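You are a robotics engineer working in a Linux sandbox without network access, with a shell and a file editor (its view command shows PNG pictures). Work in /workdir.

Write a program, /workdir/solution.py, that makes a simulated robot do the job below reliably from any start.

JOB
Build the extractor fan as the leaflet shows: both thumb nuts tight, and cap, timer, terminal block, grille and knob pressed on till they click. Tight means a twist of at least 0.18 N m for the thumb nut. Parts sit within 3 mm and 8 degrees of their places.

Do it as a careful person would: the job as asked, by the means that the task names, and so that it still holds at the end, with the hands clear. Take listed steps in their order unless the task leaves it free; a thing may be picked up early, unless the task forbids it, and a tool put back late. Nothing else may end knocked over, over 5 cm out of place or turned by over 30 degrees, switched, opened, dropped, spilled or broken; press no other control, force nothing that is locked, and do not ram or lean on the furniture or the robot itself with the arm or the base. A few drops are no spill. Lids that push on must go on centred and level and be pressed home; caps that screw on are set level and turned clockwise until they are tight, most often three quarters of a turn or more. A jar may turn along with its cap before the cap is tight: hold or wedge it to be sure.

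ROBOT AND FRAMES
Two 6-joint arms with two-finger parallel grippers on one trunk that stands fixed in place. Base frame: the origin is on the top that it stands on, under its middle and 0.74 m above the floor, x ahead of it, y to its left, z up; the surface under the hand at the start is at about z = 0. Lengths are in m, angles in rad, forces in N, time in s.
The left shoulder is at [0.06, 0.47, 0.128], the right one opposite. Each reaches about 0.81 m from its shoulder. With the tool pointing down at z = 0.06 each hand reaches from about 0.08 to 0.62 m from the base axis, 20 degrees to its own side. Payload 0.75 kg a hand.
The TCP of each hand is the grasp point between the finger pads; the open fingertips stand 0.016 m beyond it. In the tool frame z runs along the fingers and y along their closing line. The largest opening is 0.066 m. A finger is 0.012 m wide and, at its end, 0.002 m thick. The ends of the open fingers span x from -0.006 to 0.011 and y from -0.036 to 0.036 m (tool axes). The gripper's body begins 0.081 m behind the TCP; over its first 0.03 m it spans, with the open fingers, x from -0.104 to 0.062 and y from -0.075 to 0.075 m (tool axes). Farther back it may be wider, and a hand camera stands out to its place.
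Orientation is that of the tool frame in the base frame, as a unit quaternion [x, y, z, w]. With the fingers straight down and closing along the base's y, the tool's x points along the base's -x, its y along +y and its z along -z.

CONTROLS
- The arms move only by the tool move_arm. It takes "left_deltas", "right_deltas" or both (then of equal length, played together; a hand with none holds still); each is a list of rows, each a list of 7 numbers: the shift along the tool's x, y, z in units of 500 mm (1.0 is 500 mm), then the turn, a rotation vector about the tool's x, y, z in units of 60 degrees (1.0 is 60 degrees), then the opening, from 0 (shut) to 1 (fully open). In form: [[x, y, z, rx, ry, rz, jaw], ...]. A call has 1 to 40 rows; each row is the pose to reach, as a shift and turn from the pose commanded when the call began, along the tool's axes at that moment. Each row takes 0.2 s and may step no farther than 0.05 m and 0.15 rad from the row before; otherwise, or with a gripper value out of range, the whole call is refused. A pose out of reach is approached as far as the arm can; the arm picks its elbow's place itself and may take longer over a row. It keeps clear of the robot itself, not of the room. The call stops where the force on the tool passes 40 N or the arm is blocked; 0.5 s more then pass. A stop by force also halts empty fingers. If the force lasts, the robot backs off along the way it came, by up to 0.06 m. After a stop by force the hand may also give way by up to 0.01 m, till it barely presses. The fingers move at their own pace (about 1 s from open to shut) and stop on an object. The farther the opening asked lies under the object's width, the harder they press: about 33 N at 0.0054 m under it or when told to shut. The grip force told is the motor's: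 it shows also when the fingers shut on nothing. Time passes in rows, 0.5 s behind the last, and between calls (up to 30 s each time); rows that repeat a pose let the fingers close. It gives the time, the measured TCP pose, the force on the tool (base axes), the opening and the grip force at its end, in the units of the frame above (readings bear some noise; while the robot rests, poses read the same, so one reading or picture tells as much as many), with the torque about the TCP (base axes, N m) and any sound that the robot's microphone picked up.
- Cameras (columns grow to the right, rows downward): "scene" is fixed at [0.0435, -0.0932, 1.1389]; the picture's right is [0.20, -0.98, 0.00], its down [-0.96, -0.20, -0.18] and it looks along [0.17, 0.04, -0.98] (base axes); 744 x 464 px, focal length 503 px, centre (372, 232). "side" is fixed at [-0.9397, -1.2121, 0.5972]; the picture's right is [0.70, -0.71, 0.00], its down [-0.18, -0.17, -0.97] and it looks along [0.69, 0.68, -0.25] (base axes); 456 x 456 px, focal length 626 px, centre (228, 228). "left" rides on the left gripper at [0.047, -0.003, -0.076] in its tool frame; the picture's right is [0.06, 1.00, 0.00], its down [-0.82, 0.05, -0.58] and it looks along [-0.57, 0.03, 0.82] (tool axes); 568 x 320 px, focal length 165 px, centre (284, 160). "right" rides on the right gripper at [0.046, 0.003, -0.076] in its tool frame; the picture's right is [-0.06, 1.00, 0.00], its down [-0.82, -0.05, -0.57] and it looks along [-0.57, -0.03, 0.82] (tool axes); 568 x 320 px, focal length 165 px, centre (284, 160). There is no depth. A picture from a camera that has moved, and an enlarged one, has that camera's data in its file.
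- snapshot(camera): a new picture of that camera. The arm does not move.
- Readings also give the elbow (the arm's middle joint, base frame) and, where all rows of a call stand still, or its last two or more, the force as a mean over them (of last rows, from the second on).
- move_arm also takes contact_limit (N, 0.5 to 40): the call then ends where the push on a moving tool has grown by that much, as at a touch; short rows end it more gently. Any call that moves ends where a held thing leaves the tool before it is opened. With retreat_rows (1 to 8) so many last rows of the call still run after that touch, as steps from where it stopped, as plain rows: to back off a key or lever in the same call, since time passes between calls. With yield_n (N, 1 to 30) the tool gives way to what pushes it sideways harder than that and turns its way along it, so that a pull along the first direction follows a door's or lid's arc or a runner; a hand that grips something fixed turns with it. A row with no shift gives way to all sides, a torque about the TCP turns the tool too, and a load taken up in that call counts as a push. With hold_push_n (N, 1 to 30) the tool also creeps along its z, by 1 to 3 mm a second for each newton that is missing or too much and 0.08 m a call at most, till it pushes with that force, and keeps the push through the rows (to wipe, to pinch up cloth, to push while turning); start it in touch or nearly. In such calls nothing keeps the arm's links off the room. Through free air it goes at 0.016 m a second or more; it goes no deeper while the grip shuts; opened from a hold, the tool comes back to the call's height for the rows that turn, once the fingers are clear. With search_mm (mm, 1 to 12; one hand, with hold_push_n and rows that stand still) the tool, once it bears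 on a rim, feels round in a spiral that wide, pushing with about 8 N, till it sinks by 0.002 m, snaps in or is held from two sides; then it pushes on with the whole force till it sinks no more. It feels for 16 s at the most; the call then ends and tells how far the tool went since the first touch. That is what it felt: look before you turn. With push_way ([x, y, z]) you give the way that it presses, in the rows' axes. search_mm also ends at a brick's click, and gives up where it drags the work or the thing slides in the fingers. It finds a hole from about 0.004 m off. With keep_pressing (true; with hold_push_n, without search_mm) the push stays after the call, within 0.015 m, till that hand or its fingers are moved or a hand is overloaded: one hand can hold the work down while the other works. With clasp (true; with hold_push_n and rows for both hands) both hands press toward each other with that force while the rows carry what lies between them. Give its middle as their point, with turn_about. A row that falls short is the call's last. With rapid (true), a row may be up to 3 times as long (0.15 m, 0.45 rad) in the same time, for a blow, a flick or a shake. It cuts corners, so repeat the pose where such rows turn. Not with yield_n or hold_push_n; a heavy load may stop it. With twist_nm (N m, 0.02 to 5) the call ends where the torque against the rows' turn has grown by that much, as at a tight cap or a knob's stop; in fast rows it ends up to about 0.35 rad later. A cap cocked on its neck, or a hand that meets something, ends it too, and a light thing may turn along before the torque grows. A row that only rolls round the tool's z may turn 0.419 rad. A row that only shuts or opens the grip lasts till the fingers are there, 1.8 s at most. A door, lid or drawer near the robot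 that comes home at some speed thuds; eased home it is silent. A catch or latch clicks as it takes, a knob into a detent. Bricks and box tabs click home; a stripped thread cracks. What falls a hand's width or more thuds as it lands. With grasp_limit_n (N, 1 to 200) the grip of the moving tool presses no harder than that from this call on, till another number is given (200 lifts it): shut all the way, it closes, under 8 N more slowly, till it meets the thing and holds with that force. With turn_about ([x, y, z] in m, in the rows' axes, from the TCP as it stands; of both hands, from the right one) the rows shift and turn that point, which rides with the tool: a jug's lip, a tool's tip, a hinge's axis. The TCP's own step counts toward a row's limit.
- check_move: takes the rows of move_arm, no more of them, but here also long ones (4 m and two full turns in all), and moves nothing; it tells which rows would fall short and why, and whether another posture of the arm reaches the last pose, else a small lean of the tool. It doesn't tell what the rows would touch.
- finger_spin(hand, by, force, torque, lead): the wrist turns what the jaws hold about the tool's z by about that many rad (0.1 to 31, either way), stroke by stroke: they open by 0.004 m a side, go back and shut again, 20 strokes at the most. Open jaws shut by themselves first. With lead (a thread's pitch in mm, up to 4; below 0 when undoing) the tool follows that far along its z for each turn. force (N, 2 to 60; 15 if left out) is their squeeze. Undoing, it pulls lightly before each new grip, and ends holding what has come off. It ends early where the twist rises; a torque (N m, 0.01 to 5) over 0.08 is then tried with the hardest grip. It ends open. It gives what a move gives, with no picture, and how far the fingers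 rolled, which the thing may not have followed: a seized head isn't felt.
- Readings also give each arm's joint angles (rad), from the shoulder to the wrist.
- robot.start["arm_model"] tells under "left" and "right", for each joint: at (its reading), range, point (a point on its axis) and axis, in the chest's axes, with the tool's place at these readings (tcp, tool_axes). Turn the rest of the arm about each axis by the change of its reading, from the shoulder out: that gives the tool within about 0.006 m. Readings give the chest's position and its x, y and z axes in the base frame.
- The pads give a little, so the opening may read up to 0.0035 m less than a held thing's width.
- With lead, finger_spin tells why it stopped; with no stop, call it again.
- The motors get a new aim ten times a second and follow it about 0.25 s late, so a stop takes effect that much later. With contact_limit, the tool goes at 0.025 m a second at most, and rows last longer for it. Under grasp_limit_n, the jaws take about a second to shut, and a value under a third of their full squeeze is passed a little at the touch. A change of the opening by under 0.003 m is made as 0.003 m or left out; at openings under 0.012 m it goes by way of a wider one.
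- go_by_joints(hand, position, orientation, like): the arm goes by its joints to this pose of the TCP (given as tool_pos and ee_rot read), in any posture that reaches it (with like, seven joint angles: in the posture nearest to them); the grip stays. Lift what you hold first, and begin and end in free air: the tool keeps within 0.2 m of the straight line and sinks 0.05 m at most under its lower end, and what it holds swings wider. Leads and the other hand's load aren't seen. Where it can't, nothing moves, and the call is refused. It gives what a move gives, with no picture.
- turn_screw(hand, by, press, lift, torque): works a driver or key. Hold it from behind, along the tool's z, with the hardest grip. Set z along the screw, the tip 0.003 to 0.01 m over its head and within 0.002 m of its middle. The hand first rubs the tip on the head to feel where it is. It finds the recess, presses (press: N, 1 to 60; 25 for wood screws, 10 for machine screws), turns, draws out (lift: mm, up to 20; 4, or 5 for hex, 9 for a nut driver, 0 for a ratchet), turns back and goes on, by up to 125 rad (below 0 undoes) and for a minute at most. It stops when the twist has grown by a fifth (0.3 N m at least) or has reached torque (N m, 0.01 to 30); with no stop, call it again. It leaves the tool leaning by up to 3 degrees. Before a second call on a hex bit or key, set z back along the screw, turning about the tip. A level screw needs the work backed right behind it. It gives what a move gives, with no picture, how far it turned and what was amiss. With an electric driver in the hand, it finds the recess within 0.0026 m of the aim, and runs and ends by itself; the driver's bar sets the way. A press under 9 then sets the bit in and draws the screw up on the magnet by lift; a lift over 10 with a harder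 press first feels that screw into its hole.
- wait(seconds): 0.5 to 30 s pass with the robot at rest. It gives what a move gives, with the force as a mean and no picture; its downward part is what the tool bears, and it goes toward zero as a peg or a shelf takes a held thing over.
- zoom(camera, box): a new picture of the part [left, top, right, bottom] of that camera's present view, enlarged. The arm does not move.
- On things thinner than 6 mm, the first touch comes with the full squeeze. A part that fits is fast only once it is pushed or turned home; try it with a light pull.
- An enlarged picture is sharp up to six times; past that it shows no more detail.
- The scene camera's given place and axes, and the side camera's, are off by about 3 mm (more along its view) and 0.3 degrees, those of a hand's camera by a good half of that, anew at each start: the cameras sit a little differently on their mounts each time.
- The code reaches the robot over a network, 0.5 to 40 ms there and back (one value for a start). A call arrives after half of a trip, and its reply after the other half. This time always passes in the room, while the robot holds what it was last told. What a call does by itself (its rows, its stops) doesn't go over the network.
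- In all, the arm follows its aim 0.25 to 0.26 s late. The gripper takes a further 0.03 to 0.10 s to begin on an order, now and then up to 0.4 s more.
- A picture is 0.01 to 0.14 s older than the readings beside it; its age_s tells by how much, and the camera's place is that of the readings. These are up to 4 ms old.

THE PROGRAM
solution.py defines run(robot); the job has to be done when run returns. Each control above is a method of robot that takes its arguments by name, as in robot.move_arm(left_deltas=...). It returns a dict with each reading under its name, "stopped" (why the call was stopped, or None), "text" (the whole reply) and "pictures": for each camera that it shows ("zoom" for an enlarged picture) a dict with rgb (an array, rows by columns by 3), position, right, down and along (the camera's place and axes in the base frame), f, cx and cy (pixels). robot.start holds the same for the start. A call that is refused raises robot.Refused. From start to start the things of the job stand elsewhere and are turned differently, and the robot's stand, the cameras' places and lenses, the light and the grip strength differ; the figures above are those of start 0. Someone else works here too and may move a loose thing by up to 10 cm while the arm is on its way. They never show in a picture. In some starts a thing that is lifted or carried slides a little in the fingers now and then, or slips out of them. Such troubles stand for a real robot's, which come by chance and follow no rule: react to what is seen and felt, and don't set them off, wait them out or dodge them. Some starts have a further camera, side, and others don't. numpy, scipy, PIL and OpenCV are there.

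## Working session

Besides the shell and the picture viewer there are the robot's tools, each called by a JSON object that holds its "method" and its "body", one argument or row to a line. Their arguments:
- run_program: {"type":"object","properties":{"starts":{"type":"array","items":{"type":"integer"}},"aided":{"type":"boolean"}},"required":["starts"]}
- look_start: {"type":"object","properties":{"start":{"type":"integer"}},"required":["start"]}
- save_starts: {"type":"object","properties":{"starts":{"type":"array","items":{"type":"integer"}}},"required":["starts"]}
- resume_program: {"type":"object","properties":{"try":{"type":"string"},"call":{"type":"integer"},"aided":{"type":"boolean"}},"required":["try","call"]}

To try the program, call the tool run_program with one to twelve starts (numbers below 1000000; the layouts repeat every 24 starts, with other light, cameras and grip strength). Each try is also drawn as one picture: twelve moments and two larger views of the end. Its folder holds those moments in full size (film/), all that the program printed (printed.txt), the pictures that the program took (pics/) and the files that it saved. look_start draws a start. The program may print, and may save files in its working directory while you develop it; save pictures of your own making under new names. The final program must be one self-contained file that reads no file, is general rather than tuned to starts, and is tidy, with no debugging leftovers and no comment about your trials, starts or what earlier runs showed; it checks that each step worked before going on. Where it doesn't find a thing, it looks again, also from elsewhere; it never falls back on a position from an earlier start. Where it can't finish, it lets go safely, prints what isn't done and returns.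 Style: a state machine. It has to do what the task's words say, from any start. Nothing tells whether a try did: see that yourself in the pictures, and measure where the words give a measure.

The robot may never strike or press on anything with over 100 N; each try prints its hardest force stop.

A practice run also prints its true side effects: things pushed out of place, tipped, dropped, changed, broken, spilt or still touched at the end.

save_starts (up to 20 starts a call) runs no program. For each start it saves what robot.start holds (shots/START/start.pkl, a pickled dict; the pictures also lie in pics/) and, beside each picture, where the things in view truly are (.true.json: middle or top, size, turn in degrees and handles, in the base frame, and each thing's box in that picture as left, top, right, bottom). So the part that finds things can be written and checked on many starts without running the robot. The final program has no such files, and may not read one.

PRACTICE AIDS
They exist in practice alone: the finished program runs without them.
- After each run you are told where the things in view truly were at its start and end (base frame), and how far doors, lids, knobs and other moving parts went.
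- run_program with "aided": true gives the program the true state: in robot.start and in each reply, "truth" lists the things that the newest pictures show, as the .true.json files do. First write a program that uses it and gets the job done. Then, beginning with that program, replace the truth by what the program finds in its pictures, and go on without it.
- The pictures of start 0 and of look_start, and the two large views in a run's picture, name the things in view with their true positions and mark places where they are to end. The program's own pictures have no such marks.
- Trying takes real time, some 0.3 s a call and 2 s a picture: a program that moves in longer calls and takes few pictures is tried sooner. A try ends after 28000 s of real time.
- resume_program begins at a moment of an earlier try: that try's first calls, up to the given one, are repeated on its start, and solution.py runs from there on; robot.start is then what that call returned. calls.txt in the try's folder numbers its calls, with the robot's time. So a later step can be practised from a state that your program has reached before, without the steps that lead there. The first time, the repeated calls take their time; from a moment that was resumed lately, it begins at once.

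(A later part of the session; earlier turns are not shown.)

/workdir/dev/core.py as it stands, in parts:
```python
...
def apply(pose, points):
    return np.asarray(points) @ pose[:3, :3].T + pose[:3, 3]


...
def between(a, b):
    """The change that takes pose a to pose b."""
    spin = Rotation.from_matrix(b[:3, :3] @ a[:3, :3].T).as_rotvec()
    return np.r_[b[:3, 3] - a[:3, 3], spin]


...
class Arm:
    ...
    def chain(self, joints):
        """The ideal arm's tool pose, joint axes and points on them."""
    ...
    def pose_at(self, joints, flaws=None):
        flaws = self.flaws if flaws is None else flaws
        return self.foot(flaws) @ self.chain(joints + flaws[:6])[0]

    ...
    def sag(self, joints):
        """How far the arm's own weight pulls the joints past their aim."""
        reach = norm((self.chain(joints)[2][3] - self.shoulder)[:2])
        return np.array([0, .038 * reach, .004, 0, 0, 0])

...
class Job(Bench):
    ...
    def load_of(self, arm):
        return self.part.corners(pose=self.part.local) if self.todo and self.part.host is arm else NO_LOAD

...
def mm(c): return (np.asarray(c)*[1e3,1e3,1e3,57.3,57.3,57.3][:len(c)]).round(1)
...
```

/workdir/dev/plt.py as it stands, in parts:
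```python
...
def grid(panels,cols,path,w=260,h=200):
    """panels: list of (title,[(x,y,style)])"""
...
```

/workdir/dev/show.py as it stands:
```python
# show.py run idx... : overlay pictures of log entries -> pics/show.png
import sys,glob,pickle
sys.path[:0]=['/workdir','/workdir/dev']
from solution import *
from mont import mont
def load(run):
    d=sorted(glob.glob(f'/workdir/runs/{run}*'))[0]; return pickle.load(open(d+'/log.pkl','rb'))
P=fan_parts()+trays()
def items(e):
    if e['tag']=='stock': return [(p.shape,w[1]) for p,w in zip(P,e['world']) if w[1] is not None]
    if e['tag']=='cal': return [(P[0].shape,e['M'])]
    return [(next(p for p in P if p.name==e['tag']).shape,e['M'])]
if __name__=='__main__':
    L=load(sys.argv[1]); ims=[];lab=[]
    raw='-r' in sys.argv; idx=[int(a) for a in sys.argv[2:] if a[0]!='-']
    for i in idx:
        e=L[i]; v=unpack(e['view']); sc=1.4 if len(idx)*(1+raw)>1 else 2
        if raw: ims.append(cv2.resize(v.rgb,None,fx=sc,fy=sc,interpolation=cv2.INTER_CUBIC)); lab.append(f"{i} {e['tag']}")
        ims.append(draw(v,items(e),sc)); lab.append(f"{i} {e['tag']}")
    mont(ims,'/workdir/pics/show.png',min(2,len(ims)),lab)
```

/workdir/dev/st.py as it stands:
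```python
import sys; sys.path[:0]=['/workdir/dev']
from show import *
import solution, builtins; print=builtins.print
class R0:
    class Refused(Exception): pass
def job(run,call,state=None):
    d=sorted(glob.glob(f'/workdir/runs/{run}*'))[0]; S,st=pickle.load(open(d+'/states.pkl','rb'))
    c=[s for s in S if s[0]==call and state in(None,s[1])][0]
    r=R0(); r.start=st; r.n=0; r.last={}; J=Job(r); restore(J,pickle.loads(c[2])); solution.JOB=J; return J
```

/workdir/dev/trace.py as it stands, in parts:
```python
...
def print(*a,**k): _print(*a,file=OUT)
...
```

{"method": "run_program", "body": {
  "starts": [1,2,4,6,7,9,10,12],
  "aided": true
}}

```text
start 1: the program ran to its end; ended at 726 s after 422 calls; force stops 0; side effects: none; picture: runs/029_start1/film.png
truly, at the start (base frame, m): fan back plate middle [0.397, 0.138, 0.04], turned -167.0 degrees; fan motor middle [0.437, 0.349, 0.03], turned -90.0 degrees; impeller middle [0.419, 0.482, 0.014], turned -90.0 degrees; capacitor middle [0.186, 0.36, 0.019], turned -42.0 degrees; fan hood middle [0.407, -0.124, 0.047], turned -90.0 degrees; filter pad middle [0.264, -0.189, 0.013], turned -90.0 degrees; spinner cap middle [0.44, 0.4, 0.011], turned -9.0 degrees; timer module middle [0.357, 0.338, 0.02], turned -90.0 degrees; terminal block middle [0.202, 0.306, 0.008], turned -116.0 degrees; thumb nut middle [0.173, -0.148, 0.008], turned 17.0 degrees; thumb nut middle [0.232, -0.126, 0.012], turned 148.0 degrees; round grille middle [0.279, 0.498, 0.022], turned -42.0 degrees; timer knob middle [0.33, 0.416, 0.011], turned -14.0 degrees; bathroom cleaner spray middle [0.437, -0.672, 0.25], turned -8.0 degrees; purple face cloth middle [0.347, -0.383, 0.018], its own corners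 [[0.353, -0.374, 0.003], [0.462, -0.329, 0.003], [0.301, -0.455, 0.003], [0.203, -0.339, 0.004]], 34% lying open; sanitiser spray middle [0.308, -0.681, 0.25], turned -5.0 degrees
truly, at the end (base frame, m): fan back plate middle [0.298, 0.141, 0.04], turned -164.0 degrees; fan motor middle [0.32, 0.148, 0.031], turned -112.0 degrees; impeller middle [0.32, 0.148, 0.039], turned -123.0 degrees; capacitor middle [0.234, 0.125, 0.024], turned -23.0 degrees; fan hood middle [0.407, -0.123, 0.047], turned -90.0 degrees; filter pad middle [0.264, -0.189, 0.013], turned -90.0 degrees; spinner cap middle [0.32, 0.148, 0.055], turned -33.0 degrees; timer module middle [0.247, 0.081, 0.021], turned -163.0 degrees; terminal block middle [0.225, 0.154, 0.019], turned -163.0 degrees; thumb nut middle [0.173, -0.148, 0.008], turned 17.0 degrees; thumb nut middle [0.232, -0.126, 0.012], turned 148.0 degrees; round grille middle [0.279, 0.498, 0.022], turned -42.0 degrees; timer knob middle [0.33, 0.416, 0.011], turned -14.0 degrees; purple face cloth middle [0.347, -0.383, 0.018], its own corners [[0.353, -0.374, 0.003], [0.462, -0.329, 0.003], [0.301, -0.455, 0.003], [0.203, -0.339, 0.004]], 34% lying open; bathroom cleaner spray middle [0.437, -0.672, 0.25], turned -8.0 degrees; green parts tray middle [0.362, 0.423, 0.006], turned -90.0 degrees
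hood: the back plate is not where it was
hood: there is no way to take it
hood: there is no way to take it
hood: there is no way to take it
hood: there is no way to take it
hood: there is no way to take it
hood: there is no way to take it
hood: there is no way to take it
hood: there is no way to take it
hood: there is no way to take it
hood: there is no way to take it
hood: there is no way to take it
hood: there is no way to take it
hood: there is no way to take it
hood: there is no way to take it
hood: there is no way to take it
hood: there is no way to take it
Not done: hood, thumb nut, thumb nut, filter pad, knob, grille
 left: ['hood', 'thumb nut', 'thumb nut', 'filter pad', 'knob', 'grille']

start 2: the program ran to its end; ended at 1659 s after 1024 calls; force stops 0; side effects: none; picture: runs/029_start2/film.png
truly, at the start (base frame, m): fan back plate middle [0.325, 0.096, 0.04], turned -74.0 degrees; fan motor middle [0.42, 0.28, 0.03], turned -90.0 degrees; impeller middle [0.403, 0.413, 0.014], turned -90.0 degrees; capacitor middle [0.166, 0.307, 0.019], turned -161.0 degrees; fan hood middle [0.4, -0.175, 0.047], turned -90.0 degrees; filter pad middle [0.083, -0.176, 0.009], turned 136.0 degrees; spinner cap middle [0.29, 0.291, 0.011], turned -83.0 degrees; timer module middle [0.34, 0.27, 0.02], turned -90.0 degrees; terminal block middle [0.237, 0.332, 0.012], turned 170.0 degrees; thumb nut middle [0.157, -0.136, 0.008], turned -90.0 degrees; thumb nut middle [0.24, -0.167, 0.012], turned 8.0 degrees; round grille middle [0.28, 0.434, 0.022], turned -52.0 degrees; timer knob middle [0.198, 0.407, 0.007], turned 34.0 degrees; purple face cloth middle [0.347, -0.433, 0.018], its own corners [[0.353, -0.424, 0.003], [0.462, -0.379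, 0.003], [0.301, -0.505, 0.003], [0.203, -0.389, 0.004]], 34% lying open; bathroom cleaner spray middle [0.437, -0.722, 0.25], turned -8.0 degrees; sanitiser spray middle [0.308, -0.731, 0.25], turned -5.0 degrees
truly, at the end (base frame, m): fan back plate middle [0.268, 0.098, 0.04], turned 179.0 degrees; fan motor middle [0.292, 0.098, 0.031], turned -114.0 degrees; impeller middle [0.292, 0.098, 0.039], turned -140.0 degrees; capacitor middle [0.202, 0.102, 0.024], turned -175.0 degrees; fan hood middle [0.268, 0.097, 0.047], turned 179.0 degrees; filter pad middle [0.291, 0.097, 0.075], turned 169.0 degrees; spinner cap middle [0.292, 0.098, 0.055], turned -114.0 degrees; timer module middle [0.201, 0.056, 0.021], turned 179.0 degrees; terminal block middle [0.202, 0.132, 0.019], turned 179.0 degrees; thumb nut middle [0.187, 0.162, 0.074], turned 133.0 degrees; thumb nut middle [0.348, 0.034, 0.074], turned -70.0 degrees; round grille middle [0.292, 0.097, 0.085], turned -98.0 degrees; timer knob middle [0.215, 0.063, 0.089], turned -22.0 degrees; purple face cloth middle [0.347, -0.433, 0.018], its own corners [[0.353, -0.424, 0.003], [0.462, -0.379, 0.003], [0.301, -0.505, 0.003], [0.203, -0.389, 0.004]], 34% lying open; green parts tray middle [0.345, 0.355, 0.006], turned -90.0 degrees; sanitiser spray middle [0.308, -0.731, 0.25], turned -5.0 degrees
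terminal block: it does not go in
 left: []

start 4: the program ran to its end; ended at 1504 s after 875 calls; force stops 0; side effects: none; picture: runs/029_start4/film.png
truly, at the start (base frame, m): fan back plate middle [0.396, 0.079, 0.04], turned 171.0 degrees; fan motor middle [0.421, 0.3, 0.03], turned -89.0 degrees; impeller middle [0.401, 0.433, 0.014], turned -89.0 degrees; capacitor middle [0.176, 0.289, 0.019], turned 118.0 degrees; fan hood middle [0.4, -0.175, 0.047], turned -90.0 degrees; filter pad middle [0.258, -0.24, 0.013], turned -90.0 degrees; spinner cap middle [0.415, 0.359, 0.011], turned -12.0 degrees; timer module middle [0.355, 0.293, 0.017], turned -70.0 degrees; terminal block middle [0.276, 0.278, 0.012], turned -166.0 degrees; thumb nut middle [0.166, -0.197, 0.008], turned -135.0 degrees; thumb nut middle [0.152, -0.09, 0.008], turned 147.0 degrees; round grille middle [0.292, 0.426, 0.022], turned 12.0 degrees; timer knob middle [0.315, 0.353, 0.011], turned -89.0 degrees; purple face cloth middle [0.347, -0.433, 0.018], its own corners [[0.353, -0.424, 0.003], [0.462, -0.379, 0.003], [0.301, -0.505, 0.003], [0.203, -0.389, 0.004]], 34% lying open; bathroom cleaner spray middle [0.437, -0.722, 0.25], turned -8.0 degrees; sanitiser spray middle [0.308, -0.731, 0.25], turned -5.0 degrees
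truly, at the end (base frame, m): fan back plate middle [0.281, 0.104, 0.04], turned -179.0 degrees; fan motor middle [0.304, 0.105, 0.031], turned -110.0 degrees; impeller middle [0.304, 0.105, 0.039], turned -147.0 degrees; capacitor middle [0.214, 0.105, 0.024], turned 105.0 degrees; fan hood middle [0.28, 0.104, 0.047], turned -179.0 degrees; filter pad middle [0.15, -0.033, 0.009], turned -66.0 degrees; spinner cap middle [0.304, 0.105, 0.055], turned -57.0 degrees; timer module middle [0.215, 0.06, 0.022], turned -179.0 degrees; terminal block middle [0.214, 0.136, 0.019], turned -179.0 degrees; thumb nut middle [0.364, 0.044, 0.074], turned 129.0 degrees; thumb nut middle [0.198, 0.165, 0.074], turned -167.0 degrees; round grille middle [0.292, 0.426, 0.022], turned 12.0 degrees; timer knob middle [0.315, 0.353, 0.011], turned -89.0 degrees; purple face cloth middle [0.347, -0.433, 0.018], its own corners [[0.353, -0.424, 0.003], [0.462, -0.379, 0.003], [0.301, -0.505, 0.003], [0.203, -0.389, 0.004]], 34% lying open; green parts tray middle [0.344, 0.374, 0.006], turned -89.0 degrees; bathroom cleaner spray middle [0.437, -0.722, 0.25], turned -8.0 degrees
filter pad: stopped in row 5 (left hand): the held thing left the tool; the commanded pose is now the measured one
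Traceback (most recent call last):
TypeError: can't multiply sequence by non-int of type 'numpy.bool'
CRASH
 left: ['filter pad', 'knob', 'grille']

start 6: the program ran to its end; ended at 1487 s after 891 calls; force stops 0; side effects: none; picture: runs/029_start6/film.png
truly, at the start (base frame, m): fan back plate middle [0.357, 0.142, 0.04], turned 19.0 degrees; fan motor middle [0.42, 0.33, 0.03], turned -90.0 degrees; impeller middle [0.418, 0.48, 0.014], turned -125.0 degrees; capacitor middle [0.265, 0.32, 0.023], turned -90.0 degrees; fan hood middle [0.408, -0.116, 0.047], turned -87.0 degrees; filter pad middle [0.27, -0.19, 0.013], turned -87.0 degrees; spinner cap middle [0.364, 0.353, 0.011], turned 0.0 degrees; timer module middle [0.313, 0.334, 0.017], turned -18.0 degrees; terminal block middle [0.169, 0.376, 0.008], turned 24.0 degrees; thumb nut middle [0.187, -0.153, 0.008], turned -41.0 degrees; thumb nut middle [0.165, -0.038, 0.008], turned -161.0 degrees; round grille middle [0.279, 0.471, 0.022], turned -90.0 degrees; timer knob middle [0.315, 0.385, 0.011], turned -90.0 degrees; bathroom cleaner spray middle [0.437, -0.672, 0.25], turned -8.0 degrees; purple face cloth middle [0.347, -0.383, 0.018], its own corners [[0.353, -0.374, 0.003], [0.462, -0.329, 0.003], [0.301, -0.455, 0.003], [0.203, -0.339, 0.004]], 34% lying open; sanitiser spray middle [0.308, -0.681, 0.25], turned -5.0 degrees
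truly, at the end (base frame, m): fan back plate middle [0.27, 0.117, 0.04], turned -178.0 degrees; fan motor middle [0.294, 0.119, 0.031], turned -108.0 degrees; impeller middle [0.293, 0.118, 0.039], turned 178.0 degrees; capacitor middle [0.204, 0.117, 0.024], turned -125.0 degrees; fan hood middle [0.269, 0.117, 0.047], turned -178.0 degrees; filter pad middle [0.293, 0.117, 0.075], turned -24.0 degrees; spinner cap middle [0.294, 0.119, 0.055], turned -41.0 degrees; timer module middle [0.206, 0.072, 0.021], turned -178.0 degrees; terminal block middle [0.203, 0.148, 0.019], turned -178.0 degrees; thumb nut middle [0.354, 0.059, 0.074], turned -111.0 degrees; thumb nut middle [0.186, 0.176, 0.074], turned 24.0 degrees; round grille middle [0.293, 0.118, 0.085], turned -146.0 degrees; timer knob middle [0.219, 0.079, 0.089], turned -144.0 degrees; purple face cloth middle [0.347, -0.383, 0.018], its own corners [[0.353, -0.374, 0.003], [0.462, -0.329, 0.003], [0.301, -0.455, 0.003], [0.203, -0.339, 0.004]], 34% lying open; sanitiser spray middle [0.308, -0.681, 0.25], turned -5.0 degrees; bathroom cleaner spray middle [0.437, -0.672, 0.25], turned -8.0 degrees
truly, parts that move: brown carton back bottom flap turns from 90 (shut) to 0 (open) degrees: 0 at the start, 0 to 0 on the way, 0 at the end; brown carton right bottom flap turns from 90 (shut) to 0 (open) degrees: -0 at the start, -0 to -0 on the way, -0 at the end
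 left: []

start 7: the program ran to its end; ended at 1447 s after 804 calls; force stops 0; side effects: none; picture: runs/029_start7/film.png
truly, at the start (base frame, m): fan back plate middle [0.316, 0.084, 0.04], turned 19.0 degrees; fan motor middle [0.42, 0.288, 0.03], turned -96.0 degrees; impeller middle [0.418, 0.423, 0.014], turned -96.0 degrees; capacitor middle [0.177, 0.279, 0.019], turned -172.0 degrees; fan hood middle [0.4, -0.175, 0.047], turned -90.0 degrees; filter pad middle [0.258, -0.248, 0.013], turned -27.0 degrees; spinner cap middle [0.371, 0.344, 0.011], turned -96.0 degrees; timer module middle [0.336, 0.301, 0.017], turned -26.0 degrees; terminal block middle [0.268, 0.278, 0.012], turned 11.0 degrees; thumb nut middle [0.156, -0.122, 0.008], turned 166.0 degrees; thumb nut middle [0.169, -0.068, 0.008], turned 145.0 degrees; round grille middle [0.296, 0.445, 0.022], turned -96.0 degrees; timer knob middle [0.304, 0.369, 0.011], turned 168.0 degrees; purple face cloth middle [0.347, -0.433, 0.018], its own corners [[0.353, -0.424, 0.003], [0.462, -0.379, 0.003], [0.301, -0.505, 0.003], [0.203, -0.389, 0.004]], 34% lying open; bathroom cleaner spray middle [0.437, -0.722, 0.25], turned -8.0 degrees; green parts tray middle [0.354, 0.371, 0.006], turned -96.0 degrees
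truly, at the end (base frame, m): fan back plate middle [0.293, 0.129, 0.04], turned -167.0 degrees; fan motor middle [0.316, 0.134, 0.031], turned -107.0 degrees; impeller middle [0.316, 0.134, 0.039], turned -133.0 degrees; capacitor middle [0.228, 0.116, 0.024], turned -161.0 degrees; fan hood middle [0.293, 0.128, 0.047], turned -167.0 degrees; filter pad middle [0.261, -0.248, 0.013], turned -21.0 degrees; spinner cap middle [0.316, 0.134, 0.055], turned -129.0 degrees; timer module middle [0.239, 0.072, 0.021], turned -166.0 degrees; terminal block middle [0.221, 0.146, 0.019], turned -167.0 degrees; thumb nut middle [0.199, 0.17, 0.074], turned 92.0 degrees; thumb nut middle [0.387, 0.087, 0.074], turned 48.0 degrees; round grille middle [0.296, 0.445, 0.022], turned -96.0 degrees; timer knob middle [0.304, 0.369, 0.011], turned 168.0 degrees; purple face cloth middle [0.347, -0.433, 0.018], its own corners [[0.353, -0.424, 0.003], [0.462, -0.379, 0.003], [0.301, -0.505, 0.003], [0.203, -0.389, 0.004]], 34% lying open; green parts tray middle [0.354, 0.371, 0.006], turned -96.0 degrees; bathroom cleaner spray middle [0.437, -0.722, 0.25], turned -8.0 degrees
truly, parts that move: brown carton right bottom flap turns from 90 (shut) to 0 (open) degrees: -0 at the start, -0 to -0 on the way, -0 at the end; brown carton back bottom flap turns from 90 (shut) to 0 (open) degrees: 0 at the start, 0 to 0 on the way, 0 at the end
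hood: the back plate is not where it was
hood: stopped in row 5 (right hand): the held thing left the tool; the commanded pose is now the measured one
thumb nut: the thumb nut is not where it was
filter pad: stopped in row 4 (right hand): the held thing left the tool; the commanded pose is now the measured one
Traceback (most recent call last):
TypeError: can't multiply sequence by non-int of type 'numpy.bool'
CRASH
 left: ['filter pad', 'knob', 'grille']

start 9: the program ran to its end; ended at 1781 s after 1098 calls; force stops 0; side effects: none; picture: runs/029_start9/film.png
truly, at the start (base frame, m): fan back plate middle [0.383, 0.076, 0.04], turned 10.0 degrees; fan motor middle [0.42, 0.28, 0.03], turned -90.0 degrees; impeller middle [0.403, 0.413, 0.014], turned -90.0 degrees; capacitor middle [0.174, 0.319, 0.019], turned 111.0 degrees; fan hood middle [0.401, -0.186, 0.047], turned -95.0 degrees; filter pad middle [0.254, -0.238, 0.013], turned -95.0 degrees; spinner cap middle [0.435, 0.332, 0.011], turned 126.0 degrees; timer module middle [0.325, 0.322, 0.017], turned -62.0 degrees; terminal block middle [0.279, 0.329, 0.012], turned 56.0 degrees; thumb nut middle [0.269, -0.089, 0.012], turned -95.0 degrees; thumb nut middle [0.191, -0.164, 0.008], turned 121.0 degrees; round grille middle [0.279, 0.421, 0.022], turned -90.0 degrees; timer knob middle [0.195, 0.402, 0.007], turned -105.0 degrees; purple face cloth middle [0.347, -0.433, 0.018], its own corners [[0.353, -0.424, 0.003], [0.462, -0.379, 0.003], [0.301, -0.505, 0.003], [0.203, -0.389, 0.004]], 34% lying open; bathroom cleaner spray middle [0.437, -0.722, 0.25], turned -8.0 degrees; sanitiser spray middle [0.308, -0.731, 0.25], turned -5.0 degrees
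truly, at the end (base frame, m): fan back plate middle [0.269, 0.097, 0.04], turned -179.0 degrees; fan motor middle [0.293, 0.098, 0.031], turned -111.0 degrees; impeller middle [0.292, 0.098, 0.039], turned -134.0 degrees; capacitor middle [0.203, 0.098, 0.024], turned 83.0 degrees; fan hood middle [0.268, 0.096, 0.047], turned -179.0 degrees; filter pad middle [0.293, 0.097, 0.075], turned 4.0 degrees; spinner cap middle [0.293, 0.098, 0.055], turned 83.0 degrees; timer module middle [0.204, 0.053, 0.021], turned -179.0 degrees; terminal block middle [0.202, 0.129, 0.019], turned -179.0 degrees; thumb nut middle [0.186, 0.158, 0.074], turned -169.0 degrees; thumb nut middle [0.352, 0.036, 0.074], turned 118.0 degrees; round grille middle [0.292, 0.097, 0.085], turned -133.0 degrees; timer knob middle [0.217, 0.059, 0.089], turned -137.0 degrees; purple face cloth middle [0.347, -0.433, 0.018], its own corners [[0.353, -0.424, 0.003], [0.462, -0.379, 0.003], [0.301, -0.505, 0.003], [0.203, -0.389, 0.004]], 34% lying open; green parts tray middle [0.345, 0.355, 0.006], turned -90.0 degrees; sanitiser spray middle [0.308, -0.731, 0.25], turned -5.0 degrees
 left: []

start 10: the program ran to its end; ended at 1651 s after 980 calls; force stops 0; side effects: none; picture: runs/029_start10/film.png
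truly, at the start (base frame, m): fan back plate middle [0.269, 0.092, 0.04], turned -101.0 degrees; fan motor middle [0.421, 0.284, 0.03], turned -95.0 degrees; impeller middle [0.421, 0.434, 0.014], turned 77.0 degrees; capacitor middle [0.172, 0.326, 0.019], turned -65.0 degrees; fan hood middle [0.4, -0.175, 0.047], turned -90.0 degrees; filter pad middle [0.258, -0.24, 0.013], turned -90.0 degrees; spinner cap middle [0.371, 0.339, 0.011], turned -95.0 degrees; timer module middle [0.341, 0.281, 0.02], turned -95.0 degrees; terminal block middle [0.177, 0.367, 0.008], turned 1.0 degrees; thumb nut middle [0.162, -0.066, 0.008], turned -1.0 degrees; thumb nut middle [0.178, -0.213, 0.008], turned 178.0 degrees; round grille middle [0.294, 0.437, 0.022], turned -95.0 degrees; timer knob middle [0.322, 0.348, 0.011], turned -95.0 degrees; purple face cloth middle [0.347, -0.433, 0.018], its own corners [[0.353, -0.424, 0.003], [0.462, -0.379, 0.003], [0.301, -0.505, 0.003], [0.203, -0.389, 0.004]], 34% lying open; bathroom cleaner spray middle [0.437, -0.722, 0.25], turned -8.0 degrees; sanitiser spray middle [0.308, -0.731, 0.25], turned -5.0 degrees
truly, at the end (base frame, m): fan back plate middle [0.281, 0.105, 0.04], turned -177.0 degrees; fan motor middle [0.305, 0.107, 0.031], turned -124.0 degrees; impeller middle [0.305, 0.106, 0.039], turned 21.0 degrees; capacitor middle [0.215, 0.104, 0.024], turned -78.0 degrees; fan hood middle [0.281, 0.105, 0.047], turned -177.0 degrees; filter pad middle [0.305, 0.106, 0.075], turned -43.0 degrees; spinner cap middle [0.305, 0.107, 0.055], turned -120.0 degrees; timer module middle [0.218, 0.058, 0.021], turned -177.0 degrees; terminal block middle [0.213, 0.134, 0.019], turned 3.0 degrees; thumb nut middle [0.196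, 0.162, 0.074], turned -111.0 degrees; thumb nut middle [0.367, 0.048, 0.074], turned -129.0 degrees; round grille middle [0.305, 0.107, 0.085], turned -136.0 degrees; timer knob middle [0.231, 0.067, 0.089], turned -133.0 degrees; purple face cloth middle [0.347, -0.433, 0.018], its own corners [[0.353, -0.424, 0.003], [0.462, -0.379, 0.003], [0.301, -0.505, 0.003], [0.203, -0.389, 0.004]], 34% lying open; green parts tray middle [0.353, 0.365, 0.006], turned -95.0 degrees; bathroom cleaner spray middle [0.437, -0.722, 0.25], turned -8.0 degrees
truly, parts that move: brown carton back bottom flap turns from 90 (shut) to 0 (open) degrees: 0 at the start, 0 to 0 on the way, 0 at the end
hood: the back plate is not where it was
 left: []

start 12: the program ran to its end; ended at 1879 s after 1024 calls; force stops 0; side effects: none; picture: runs/029_start12/film.png
truly, at the start (base frame, m): fan back plate middle [0.402, 0.086, 0.04], turned -88.0 degrees; fan motor middle [0.416, 0.322, 0.03], turned 89.0 degrees; impeller middle [0.403, 0.428, 0.014], turned -89.0 degrees; capacitor middle [0.282, 0.351, 0.023], turned -87.0 degrees; fan hood middle [0.4, -0.175, 0.047], turned -90.0 degrees; filter pad middle [0.258, -0.24, 0.013], turned -90.0 degrees; spinner cap middle [0.365, 0.33, 0.011], turned -90.0 degrees; timer module middle [0.318, 0.259, 0.017], turned -64.0 degrees; terminal block middle [0.196, 0.357, 0.008], turned 77.0 degrees; thumb nut middle [0.167, -0.093, 0.008], turned -117.0 degrees; thumb nut middle [0.162, -0.206, 0.008], turned 20.0 degrees; round grille middle [0.279, 0.421, 0.022], turned -90.0 degrees; timer knob middle [0.188, 0.491, 0.007], turned 106.0 degrees; purple face cloth middle [0.347, -0.433, 0.018], its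 own corners [[0.353, -0.424, 0.003], [0.462, -0.379, 0.003], [0.301, -0.505, 0.003], [0.203, -0.389, 0.004]], 34% lying open; bathroom cleaner spray middle [0.437, -0.722, 0.25], turned -8.0 degrees; sanitiser spray middle [0.308, -0.731, 0.25], turned -5.0 degrees
truly, at the end (base frame, m): fan back plate middle [0.293, 0.126, 0.04], turned -170.0 degrees; fan motor middle [0.316, 0.13, 0.031], turned 76.0 degrees; impeller middle [0.316, 0.13, 0.039], turned -124.0 degrees; capacitor middle [0.227, 0.116, 0.024], turned -111.0 degrees; fan hood middle [0.292, 0.125, 0.047], turned -170.0 degrees; filter pad middle [0.316, 0.13, 0.075], turned -23.0 degrees; spinner cap middle [0.316, 0.13, 0.055], turned -109.0 degrees; timer module middle [0.235, 0.072, 0.021], turned -170.0 degrees; terminal block middle [0.222, 0.147, 0.019], turned -170.0 degrees; thumb nut middle [0.201, 0.172, 0.074], turned 144.0 degrees; thumb nut middle [0.385, 0.079, 0.074], turned -88.0 degrees; round grille middle [0.279, 0.421, 0.022], turned -90.0 degrees; timer knob middle [0.188, 0.491, 0.007], turned 106.0 degrees; purple face cloth middle [0.347, -0.433, 0.018], its own corners [[0.353, -0.424, 0.003], [0.462, -0.379, 0.003], [0.301, -0.505, 0.003], [0.203, -0.389, 0.004]], 34% lying open; green parts tray middle [0.345, 0.355, 0.006], turned -90.0 degrees; bathroom cleaner spray middle [0.437, -0.722, 0.25], turned -8.0 degrees
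re it was
knob: a pose is out of reach
knob: a pose is out of reach
knob: a pose is out of reach
knob: a pose is out of reach
knob: a pose is out of reach
knob: a pose is out of reach
knob: a pose is out of reach
knob: a pose is out of reach
knob: a pose is out of reach
knob: a pose is out of reach
knob: a pose is out of reach
knob: a pose is out of reach
knob: a pose is out of reach
knob: a pose is out of reach
knob: a pose is out of reach
knob: a pose is out of reach
knob: a pose is out of reach
knob: a pose is out of reach
knob: a pose is out of reach
knob: a pose is out of reach
knob: a pose is out of reach
knob: a pose is out of reach
knob: a pose is out of reach
Not done: knob, grille
 left: ['knob', 'grille']
```

```bash
cd /workdir; grep -n -A12 'Traceback' runs/029_start4/trace.txt | tail -8; echo; sed -n '/survey timer/,/recover hood/p' runs/029_start1/trace.txt | cut -c1-170 | tail -42; echo; grep -h 'see.*back plate' runs/029_start1/trace.txt | cut -c9-70 | head -30
```

```text
411-    state = state() if self.steps <= PATIENCE else self.give_up()
412-            ~~~~~^^
413-  File "solution.py", line 1892, in <lambda>
414-    f=getattr(cls,name); setattr(cls,name,lambda *a,**k:h(f,*a,**k))
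415-                                                        ~^^^^^^^^^^
416-  File "solution.py", line 1986, in _
417-    return f(J)
418-  File "solution.py", line 1551, in survey

    stock 88 []
[285] inspect timer t=442
    rec 89 timer 1 [('0.93', 'c0.80', [-0.0, 0.0, 1.0]), ('0.80', 'c0.78', [0.0, 1.0, -0.0]), ('0.68', 'c0.79', [-1.0, -0.0, 0.0])] [-1.2  0.8  0.7]
    rec 90 timer 2 [('0.93', 'c0.97', [0.0, -0.0, 1.0]), ('0.62', 'c0.96', [-0.0, 1.0, 0.0]), ('0.55', 'c0.95', [-1.0, -0.0, 0.0])] [-1.2  0.9  0.4]
[289] find_top timer t=451
    see 91 timer 0.93 [ 0.1  0.1 -0.1 -0.  -0.  -0.1]
[290] plan timer t=451
[290] pick timer t=451
    see 92 timer 0.89 [-0.3 -0.4  0.8 -0.   0.1 -0.1]
    settle 0.5 0.9 [ 0.9  0.1  0.3 -0.2 -0.1  0.1]
    grip 0.0249 31.1
    load 93 timer 0.93 (0.93) [-0.4  0.7  1.  -0.1 -0.  -0.1]
[298] mount timer t=463
    load 94 timer 0.91 (0.91) [ 0.   0.6 -0.   0.1  0.1 -0.2]
    see 95 back plate 0.75 [-0.2 -0.2  0.2 -0.   0.   0. ]
    see 96 back plate 0.73 [ 0.3  0.  -0.3 -0.  -0.   0. ]
    load 97 timer 0.50 (0.83) [ 0.2 -0.1 -0.3 -0.1  0.  -0. ]
    settle 0.9 1.0 1.4 0.3 [-0.   0.2  0.   0.2  0.2  0.6]
    push 4.5 2 [ 0.1  0.  -4.  -0.2 -0.3  0. ] [0.1 0.2 6.6] [-0.3, 0.1, 5.4]
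    push 6.6 2 [ 0.  -0.  -2.9  0.  -0.  -0.1] [0.1 0.2 3.6] [1.1, -0.7, 15.3]
    ! 312 ['heard: snap']
    push 0.0 4 [-0.1 -0.2 -3.9  0.  -0.   0.2] [-0.   0.  -0.3] [1.8, -3.1, 12.2]
[315] check timer t=486
    see 98 back plate 0.74 [-0.2 -0.1  0.1  0.   0.  -0. ]
    see 99 timer 0.86 [-1.2  1.   0.7  1.3  2.3 -0.3]
timer: in place
[317] survey hood t=486
    stock 100 []
[320] inspect hood t=492
    rec 101 hood 1 [('0.87', 'c0.98', [-0.0, -0.0, 1.0])] [ 2.9 -1.7  4.3]
[322] plan hood t=496
[322] pick hood t=496
    see 102 hood 0.81 [-0.3  0.5 -0.3  0.   0.  -0.3]
    settle 1.4 0.9 [-0.2 -0.8 -0.3  0.1  0.2 -0. ]
    grip 0.0355 31.2
    load 103 hood 0.73 (0.73) [-0.3  1.1  0.2  0.   0.   0.1]
[331] mount hood t=511
    see 104 back plate 0.80 [-0.3  0.   0.1 -0.   0.   0.1]
    load 105 hood 0.76 (0.77) [-0.1 -0.9 -0.2 -0.3 -0.  -0.1]
    see 106 back plate 0.21 0.29 [0. 0. 0. 0. 0. 0.]
hood: the back plate is not where it was
[337] recover hood t=522

10 back plate 0.84 [ 0.1  0.   0.2  0.  -0.  -0. ]
13 back plate 0.83 [ 1.   0.4 -0.2  0.   0.  -0.1]
28 back plate 0.81 [-0.1  0.1  0.   0.  -0.   0. ]
29 back plate 0.78 [ 0.1 -0.1  0.1  0.  -0.1 -0. ]
31 back plate 0.77 [-0.  -0.1  0.   0.  -0.  -0. ]
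33 back plate 0.75 [ 0.1  0.1 -0.2  0.  -0.   0. ]
40 back plate 0.77 [-0.1 -0.1  0.   0.  -0.  -0. ]
41 back plate 0.76 [ 0.1  0.2  0.1  0.  -0.  -0. ]
43 back plate 0.80 [-0.1 -0.  -0.3  0.   0.  -0. ]
50 back plate 0.80 [-0.1  0.1  0.3 -0.   0.   0. ]
51 back plate 0.80 [ 0.1 -0.1 -0.3  0.   0.  -0. ]
53 back plate 0.80 [ 0.1 -0.  -0.  -0.   0.  -0. ]
73 back plate 0.78 [ 0.2  0.2 -0.  -0.   0.   0. ]
74 back plate 0.75 [-0.3  0.1 -0.   0.  -0.   0.1]
76 back plate 0.75 [-0.3  0.4  0.2  0.  -0.  -0.2]
83 back plate 0.80 [-0.1  0.4 -0.2  0.  -0.  -0. ]
84 back plate 0.71 [-0.  -0.2 -0.1 -0.  -0.  -0. ]
86 back plate 0.79 [ 0.3  0.   0.2 -0.   0.  -0.1]
95 back plate 0.75 [-0.2 -0.2  0.2 -0.   0.   0. ]
96 back plate 0.73 [ 0.3  0.  -0.3 -0.  -0.   0. ]
98 back plate 0.74 [-0.2 -0.1  0.1  0.   0.  -0. ]
104 back plate 0.80 [-0.3  0.   0.1 -0.   0.   0.1]
106 back plate 0.21 0.29 [0. 0. 0. 0. 0. 0.]
```

```bash
cd /workdir; grep -A22 'Traceback' runs/029_start4/trace.txt | tail -10; for s in 7 10; do grep -B3 'hood: the back' runs/029_start$s/trace.txt | cut -c1-100; done; i7=$(grep -B1 'hood: the back' runs/029_start7/trace.txt | head -1 | awk '{print $2}'); i10=$(grep -B1 'hood: the back' runs/029_start10/trace.txt | head -1| awk '{print $2}'); cat dev/show2.py | head -20; python dev/show2.py 029_start1:104 029_start1:106 029_start7:$i7 029_start10:$i10
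```

```text
    self.take_stock(self.scene_view())
    ~~~~~~~~~~~~~~~^^^^^^^^^^^^^^^^^^^
  File "solution.py", line 1892, in <lambda>
    f=getattr(cls,name); setattr(cls,name,lambda *a,**k:h(f,*a,**k))
                                                        ~^^^^^^^^^^
  File "solution.py", line 1941, in _
    w=world(J); d=pack(view); f(J,view); w2=world(J)
                              ~^^^^^^^^
  File "solution.py", line 1160, in take_stock
    if self.find(view, part) and part not in self.trays:
    see 102 back plate 0.79 [-0.5 -0.2  0.  -0.   0.   0. ]
    load 103 hood 0.78 (0.79) [-2.4  0.3  4.6  0.6  0.2 -0.4]
    see 104 back plate 0.23 0.35 [0. 0. 0. 0. 0. 0.]
hood: the back plate is not where it was
    load 104 hood 0.79 (0.79) [ 0.1 -0.1  0.2 -0.1  0.2 -0.3]
[341] mount hood t=531
    see 105 back plate 0.00 0.00 [0. 0. 0. 0. 0. 0.]
hood: the back plate is not where it was
# show2.py run:idx[r] ... : overlays from several runs
import sys; sys.path[:0]=['/workdir/dev']
from show import *
import functools
ld=functools.cache(load); ims=[];lab=[]
for a in sys.argv[1:]:
    run,i=a.split(':'); raw=i.endswith('r'); e=ld(run)[int(i.rstrip('r'))]; v=unpack(e['view']); sc=795/v.rgb.shape[1]
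    im=cv2.resize(v.rgb,None,fx=sc,fy=sc,interpolation=cv2.INTER_CUBIC) if raw else draw(v,items(e),sc)
    ims.append(im); lab.append(f"{a} {e['tag']}")
h=max(i.shape[0] for i in ims); w=max(i.shape[1] for i in ims)
ims=[np.pad(i,((0,h-i.shape[0]),(0,w-i.shape[1]),(0,0))) for i in ims]
mont(ims,'/workdir/pics/show.png',min(2,len(ims)),lab)
```

View /workdir/pics/show.png

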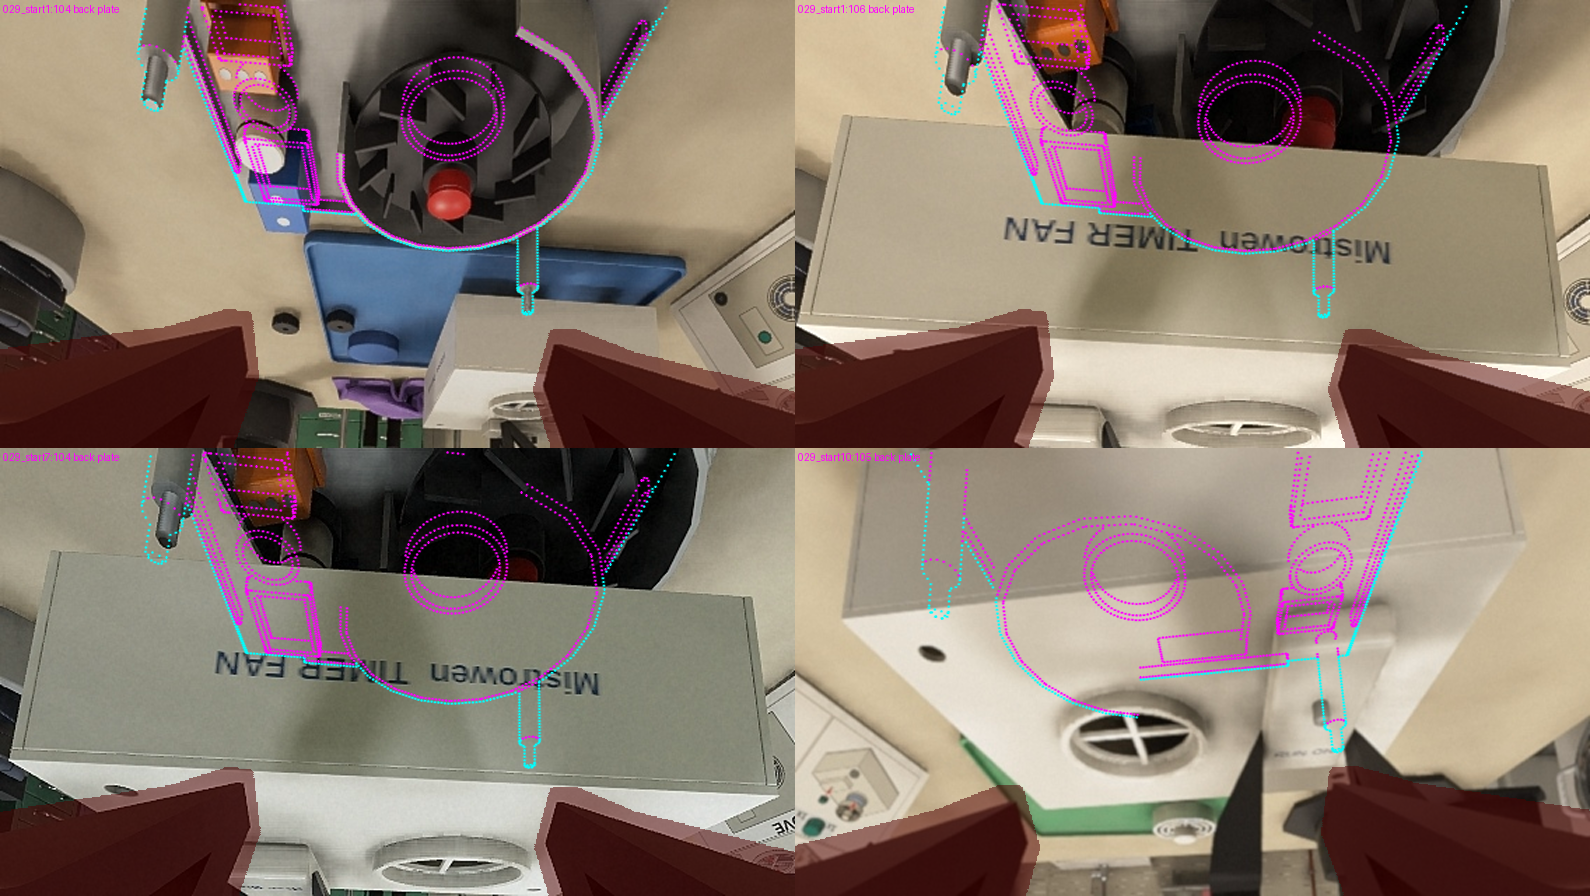

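```bash
cd /workdir; cat > dev/t25.py <<'EOF'
import sys; sys.path[:0]=['/workdir/dev']
from st import *
for run in sys.argv[1:]:
    d=glob.glob(f'runs/{run}')[0]; M=pickle.load(open(d+'/moves.pkl','rb')); S,_=pickle.load(open(d+'/states.pkl','rb'))
    c=[s[0] for s in S if s[1]=='mount' and len(pickle.loads(s[2])['todo'])==6][0]; J=job(run,c,'mount'); A=J.arm; load=J.load_of(A)
    for m in [m for m in M if m['held']=='hood' and m['n']>=c-3][:3]:
        low=[apply(A.pose_at(a+A.sag(a)),load)[:,2].min() for a in m['aims']]
        P=A.pose_at(m['q1']); W=A.pose_at(m['aims'][-1]+A.sag(m['aims'][-1]))
        print(run,A.side,m['n'],m['up'],(np.array(low)*1e3).round().astype(int).tolist(),'end',round(apply(P,load)[:,2].min()*1e3),mm(between(W,P)),((m['q1']-m['aims'][-1]-A.sag(m['q1']))*1e3).round())
EOF
python dev/t25.py 029_start1 029_start7 029_start12 029_start2 029_start4; sed -n '/survey hood/,/hood: in place/p' runs/029_start10/trace.txt | grep -v '^    [sp]e\?[tu]' | cut -c1-120 | head -40
```

```text
029_start1 right 329 take_up [16, 25, 34, 39, 39] end 26 [  0.7  -0.9 -11.9  -1.3   1.3  -0.1] [ -0.  32. -10.  -5.   9.   6.]
029_start1 right 333 fly [50, 77, 87, 100, 107, 103, 100, 96, 93, 90, 89, 90, 93, 94, 85, 85, 87, 89, 91, 94, 96, 98, 100, 100] end 100 [ 0.1 -3.3  1.3 -0.2  0.3 -0.2] [ -3. -11.  13.   3.   3.   1.]
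029_start1 right 339 fly [96, 99, 110, 107, 105, 102, 100, 97, 95, 94, 94, 93, 80, 80, 81, 84, 88, 92, 96, 99, 100, 96, 71, 33, 21, 21] end 27 [ 2.5 -0.8  5.   0.1 -0.5 -0.6] [ -4.  -5. -11.  -1.   6.   8.]
029_start7 right 306 take_up [15, 24, 34, 38, 38] end 28 [ -1.4  -2.3 -11.1  -1.    1.3   0.3] [-1. 21.  9. -4. -1. -6.]
029_start7 right 310 fly [49, 75, 101, 114, 107, 104, 100, 97, 94, 91, 90, 96, 82, 85, 86, 86, 87, 89, 91, 93, 95, 97, 99, 100, 100] end 100 [ 0.8 -3.6  0.8 -0.3  0.2  0.1] [ -4. -11.  15.   4.   2.  -7.]
029_start7 right 316 fly [100, 105, 116, 114, 112, 109, 107, 105, 102, 101, 100, 100, 98, 96, 97, 87, 92, 96, 99, 103, 106, 106, 89, 65, 40, 28, 28] end 35 [ 2.7 -1.   6.1  0.  -0.6 -0.7] [ -4.  -7. -12.  -2.   8.  10.]
029_start12 right 313 take_up [15, 25, 34, 39, 39] end 27 [ -0.8  -2.4 -12.   -1.1   1.2  -0.1] [-2. 22. 10. -5. -4.  0.]
029_start12 right 317 fly [49, 75, 101, 114, 106, 103, 100, 97, 94, 92, 95, 83, 83, 86, 87, 87, 88, 89, 91, 93, 95, 97, 99, 100, 100] end 100 [ 0.2 -3.3  0.1 -0.3  0.   0. ] [ -2. -13.  21.   0.  -4.  -3.]
029_start12 right 323 fly [96, 99, 109, 108, 106, 104, 102, 99, 98, 96, 96, 96, 93, 92, 92, 89, 87, 91, 94, 97, 100, 101, 83, 59, 35, 22, 22] end 28 [ 2.  -0.6  4.4  0.  -0.6 -0.3] [-2. -7. -7. -4.  3.  6.]
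029_start2 right 435 take_up [15, 25, 34, 39, 39] end 27 [ -0.3  -2.2 -12.8  -1.1   1.4  -0.1] [-2. 27.  4. -4. -0.  0.]
029_start2 right 439 fly [49, 75, 101, 114, 107, 104, 101, 98, 95, 92, 90, 90, 94, 83, 86, 86, 86, 87, 89, 91, 94, 96, 97, 99, 101, 101] end 98 [ 1.5 -2.9 -0.9 -0.4  0.2 -0.1] [-5. -6. 11.  2.  2. -2.]
029_start2 right 443 mount [99, 89, 74, 59, 40, 25, 25] end 26 [ 2.5 -1.6  1.7  0.1 -0.  -0.4] [-5. -5.  4. -0.  0.  2.]
029_start4 right 327 take_up [16, 25, 35, 39, 39] end 28 [ -1.1  -0.9 -12.   -1.    1.3  -0.1] [ 1. 24.  7. -3. -3.  2.]
029_start4 right 331 fly [49, 75, 101, 114, 106, 104, 101, 97, 95, 92, 98, 82, 83, 86, 87, 87, 88, 89, 91, 93, 95, 97, 98, 100, 100] end 97 [ 1.  -3.9 -1.4 -0.3  0.4 -0. ] [ -6. -12.  25.   6.  -5.  -6.]
029_start4 right 335 mount [98, 88, 73, 58, 43, 30, 30] end 26 [ 2.3 -2.1 -2.3 -0.4  0.3 -0.3] [-6.  1.  5.  3.  2.  0.]
[281] survey hood t=442
[284] inspect hood t=448
    rec 93 hood 1 [('0.78', 'c0.74', [-0.0, -0.0, 1.0])] [-1.1 -1.2  5.1]
[286] plan hood t=452
[286] pick hood t=452
    see 94 hood 0.75 [-0.7  0.3 -0.4  0.1 -0.  -0.5]
    grip 0.0356 33.1
    load 95 hood 0.67 (0.68) [ 0.4  0.1  0.1 -0.  -0.  -0.4]
[295] mount hood t=468
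    see 96 back plate 0.77 [-0.3  0.4  0.4 -0.  -0.1 -0.3]
    load 97 hood 0.63 (0.63) [ 0.2 -0.4  0.  -0.   0.   0.2]
    see 98 back plate 0.58 0.50 [ 2.4  3.4 -3.2 -0.  -0.1  3.4]
    see 99 hood 0.75 [-0.7 -0.3  0.6 -0.2 -0.  -0. ]
    see 100 hood 0.75 [-0.4  0.4 -0.5  0.4  0.3 -0.1]
    see 101 hood 0.75 [-0.1  0.5 -0.2  0.4  0.1  0. ]
[330] check hood t=514
    see 102 hood 0.79 [ 0.1  0.6  0.8  0.  -0.1  0.1]
[331] plan hood t=514
[331] pick hood t=514
    see 103 hood 0.81 [ 0.1 -0.7 -0.4 -0.  -0.   0.1]
    grip 0.0356 33.2
    load 104 hood 0.79 (0.79) [ 0.1 -0.1  0.2 -0.1  0.2 -0.3]
[341] mount hood t=531
    see 105 back plate 0.00 0.00 [0. 0. 0. 0. 0. 0.]
hood: the back plate is not where it was
[344] recover hood t=537
    load 106 hood 0.79 (0.79) [-0.   0.1  0.1 -0.   0.1 -0.1]
[357] survey hood t=557
[359] inspect hood t=561
    rec 108 hood 1 [('0.82', 'c0.89', [-0.0, 0.0, 1.0])] [-0.4  1.1 -0. ]
[361] check hood t=572
    see 109 hood 0.85 [ 0.  -0.  -0.1 -0.  -0.1 -0. ]
hood: in place
```

```bash
cd /workdir; cat > dev/t26.py <<'EOF'
import sys; sys.path[:0]=['/workdir/dev']
from st import *
import matplotlib; matplotlib.use('Agg'); import matplotlib.pyplot as plt
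J=job('029_start2',0)
fig,ax=plt.subplots(3,4,figsize=(20,12)); ax=ax.ravel()
R=[]
for d in sorted(glob.glob('runs/029_start*')):
    for m in pickle.load(open(d+'/moves.pkl','rb')):
        if m['by'] not in('travel','creep'): continue
        A=getattr(J,m['side']); a=np.vstack([m['aim0'],m['aims']]); q=m['q1']
        T,axes,pts=A.chain(q); reach=norm((pts[3]-A.shoulder)[:2]); fore=(pts[3]-pts[2])[:2]@(pts[3]-A.shoulder)[:2]/reach
        R.append(dict(run=d[-2:],side=m['side'],by=m['by'],held=m['held'],r=q-a[-1],dq=q-m['q0'],last=a[-1]-a[max(-4,-len(a))],reach=reach,fore=fore,r0=m['q0']-a[0],da=a[-1]-a[0]))
pickle.dump(R,open('/tmp/R.pkl','wb'))
for j in range(6):
    for k,by in enumerate(('travel','creep')):
        S=[x for x in R if x['by']==by]
        if by=='travel':
            S=[x for x in S if abs(x['last'][j])>.02]
            ax[j].scatter([x['reach'] for x in S],[x['r'][j]*1e3 for x in S],c=['k' if x['held']=='hood' else 'r' if x['last'][j]>0 else 'b' for x in S],s=6); ax[j].set_title(f'travel j{j}: lag vs reach'); ax[j].set_ylim(-50,70) if j in(1,2) else ax[j].set_ylim(-25,25)
        else:
            sg=lambda x:(0,.038*x['reach'],.004,0,0,0)[j]
            ax[6+j].scatter([(x['da'][j]-x['r0'][j]+sg(x))*1e3 for x in S],[x['dq'][j]*1e3 for x in S],s=4,c=['k' if x['held']=='hood' else 'g' for x in S]); ax[6+j].set_title(f'creep j{j}: dq vs (new aim+sag - old q)'); ax[6+j].set_xlim(-50,50); ax[6+j].set_ylim(-40,40); ax[6+j].grid()
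plt.tight_layout(); plt.savefig('pics/show.png',dpi=80)
EOF
python dev/t26.py 2>&1 | tail -3
```

```text
    import matplotlib; matplotlib.use('Agg'); import matplotlib.pyplot as plt
    ^^^^^^^^^^^^^^^^^
ModuleNotFoundError: No module named 'matplotlib'
```

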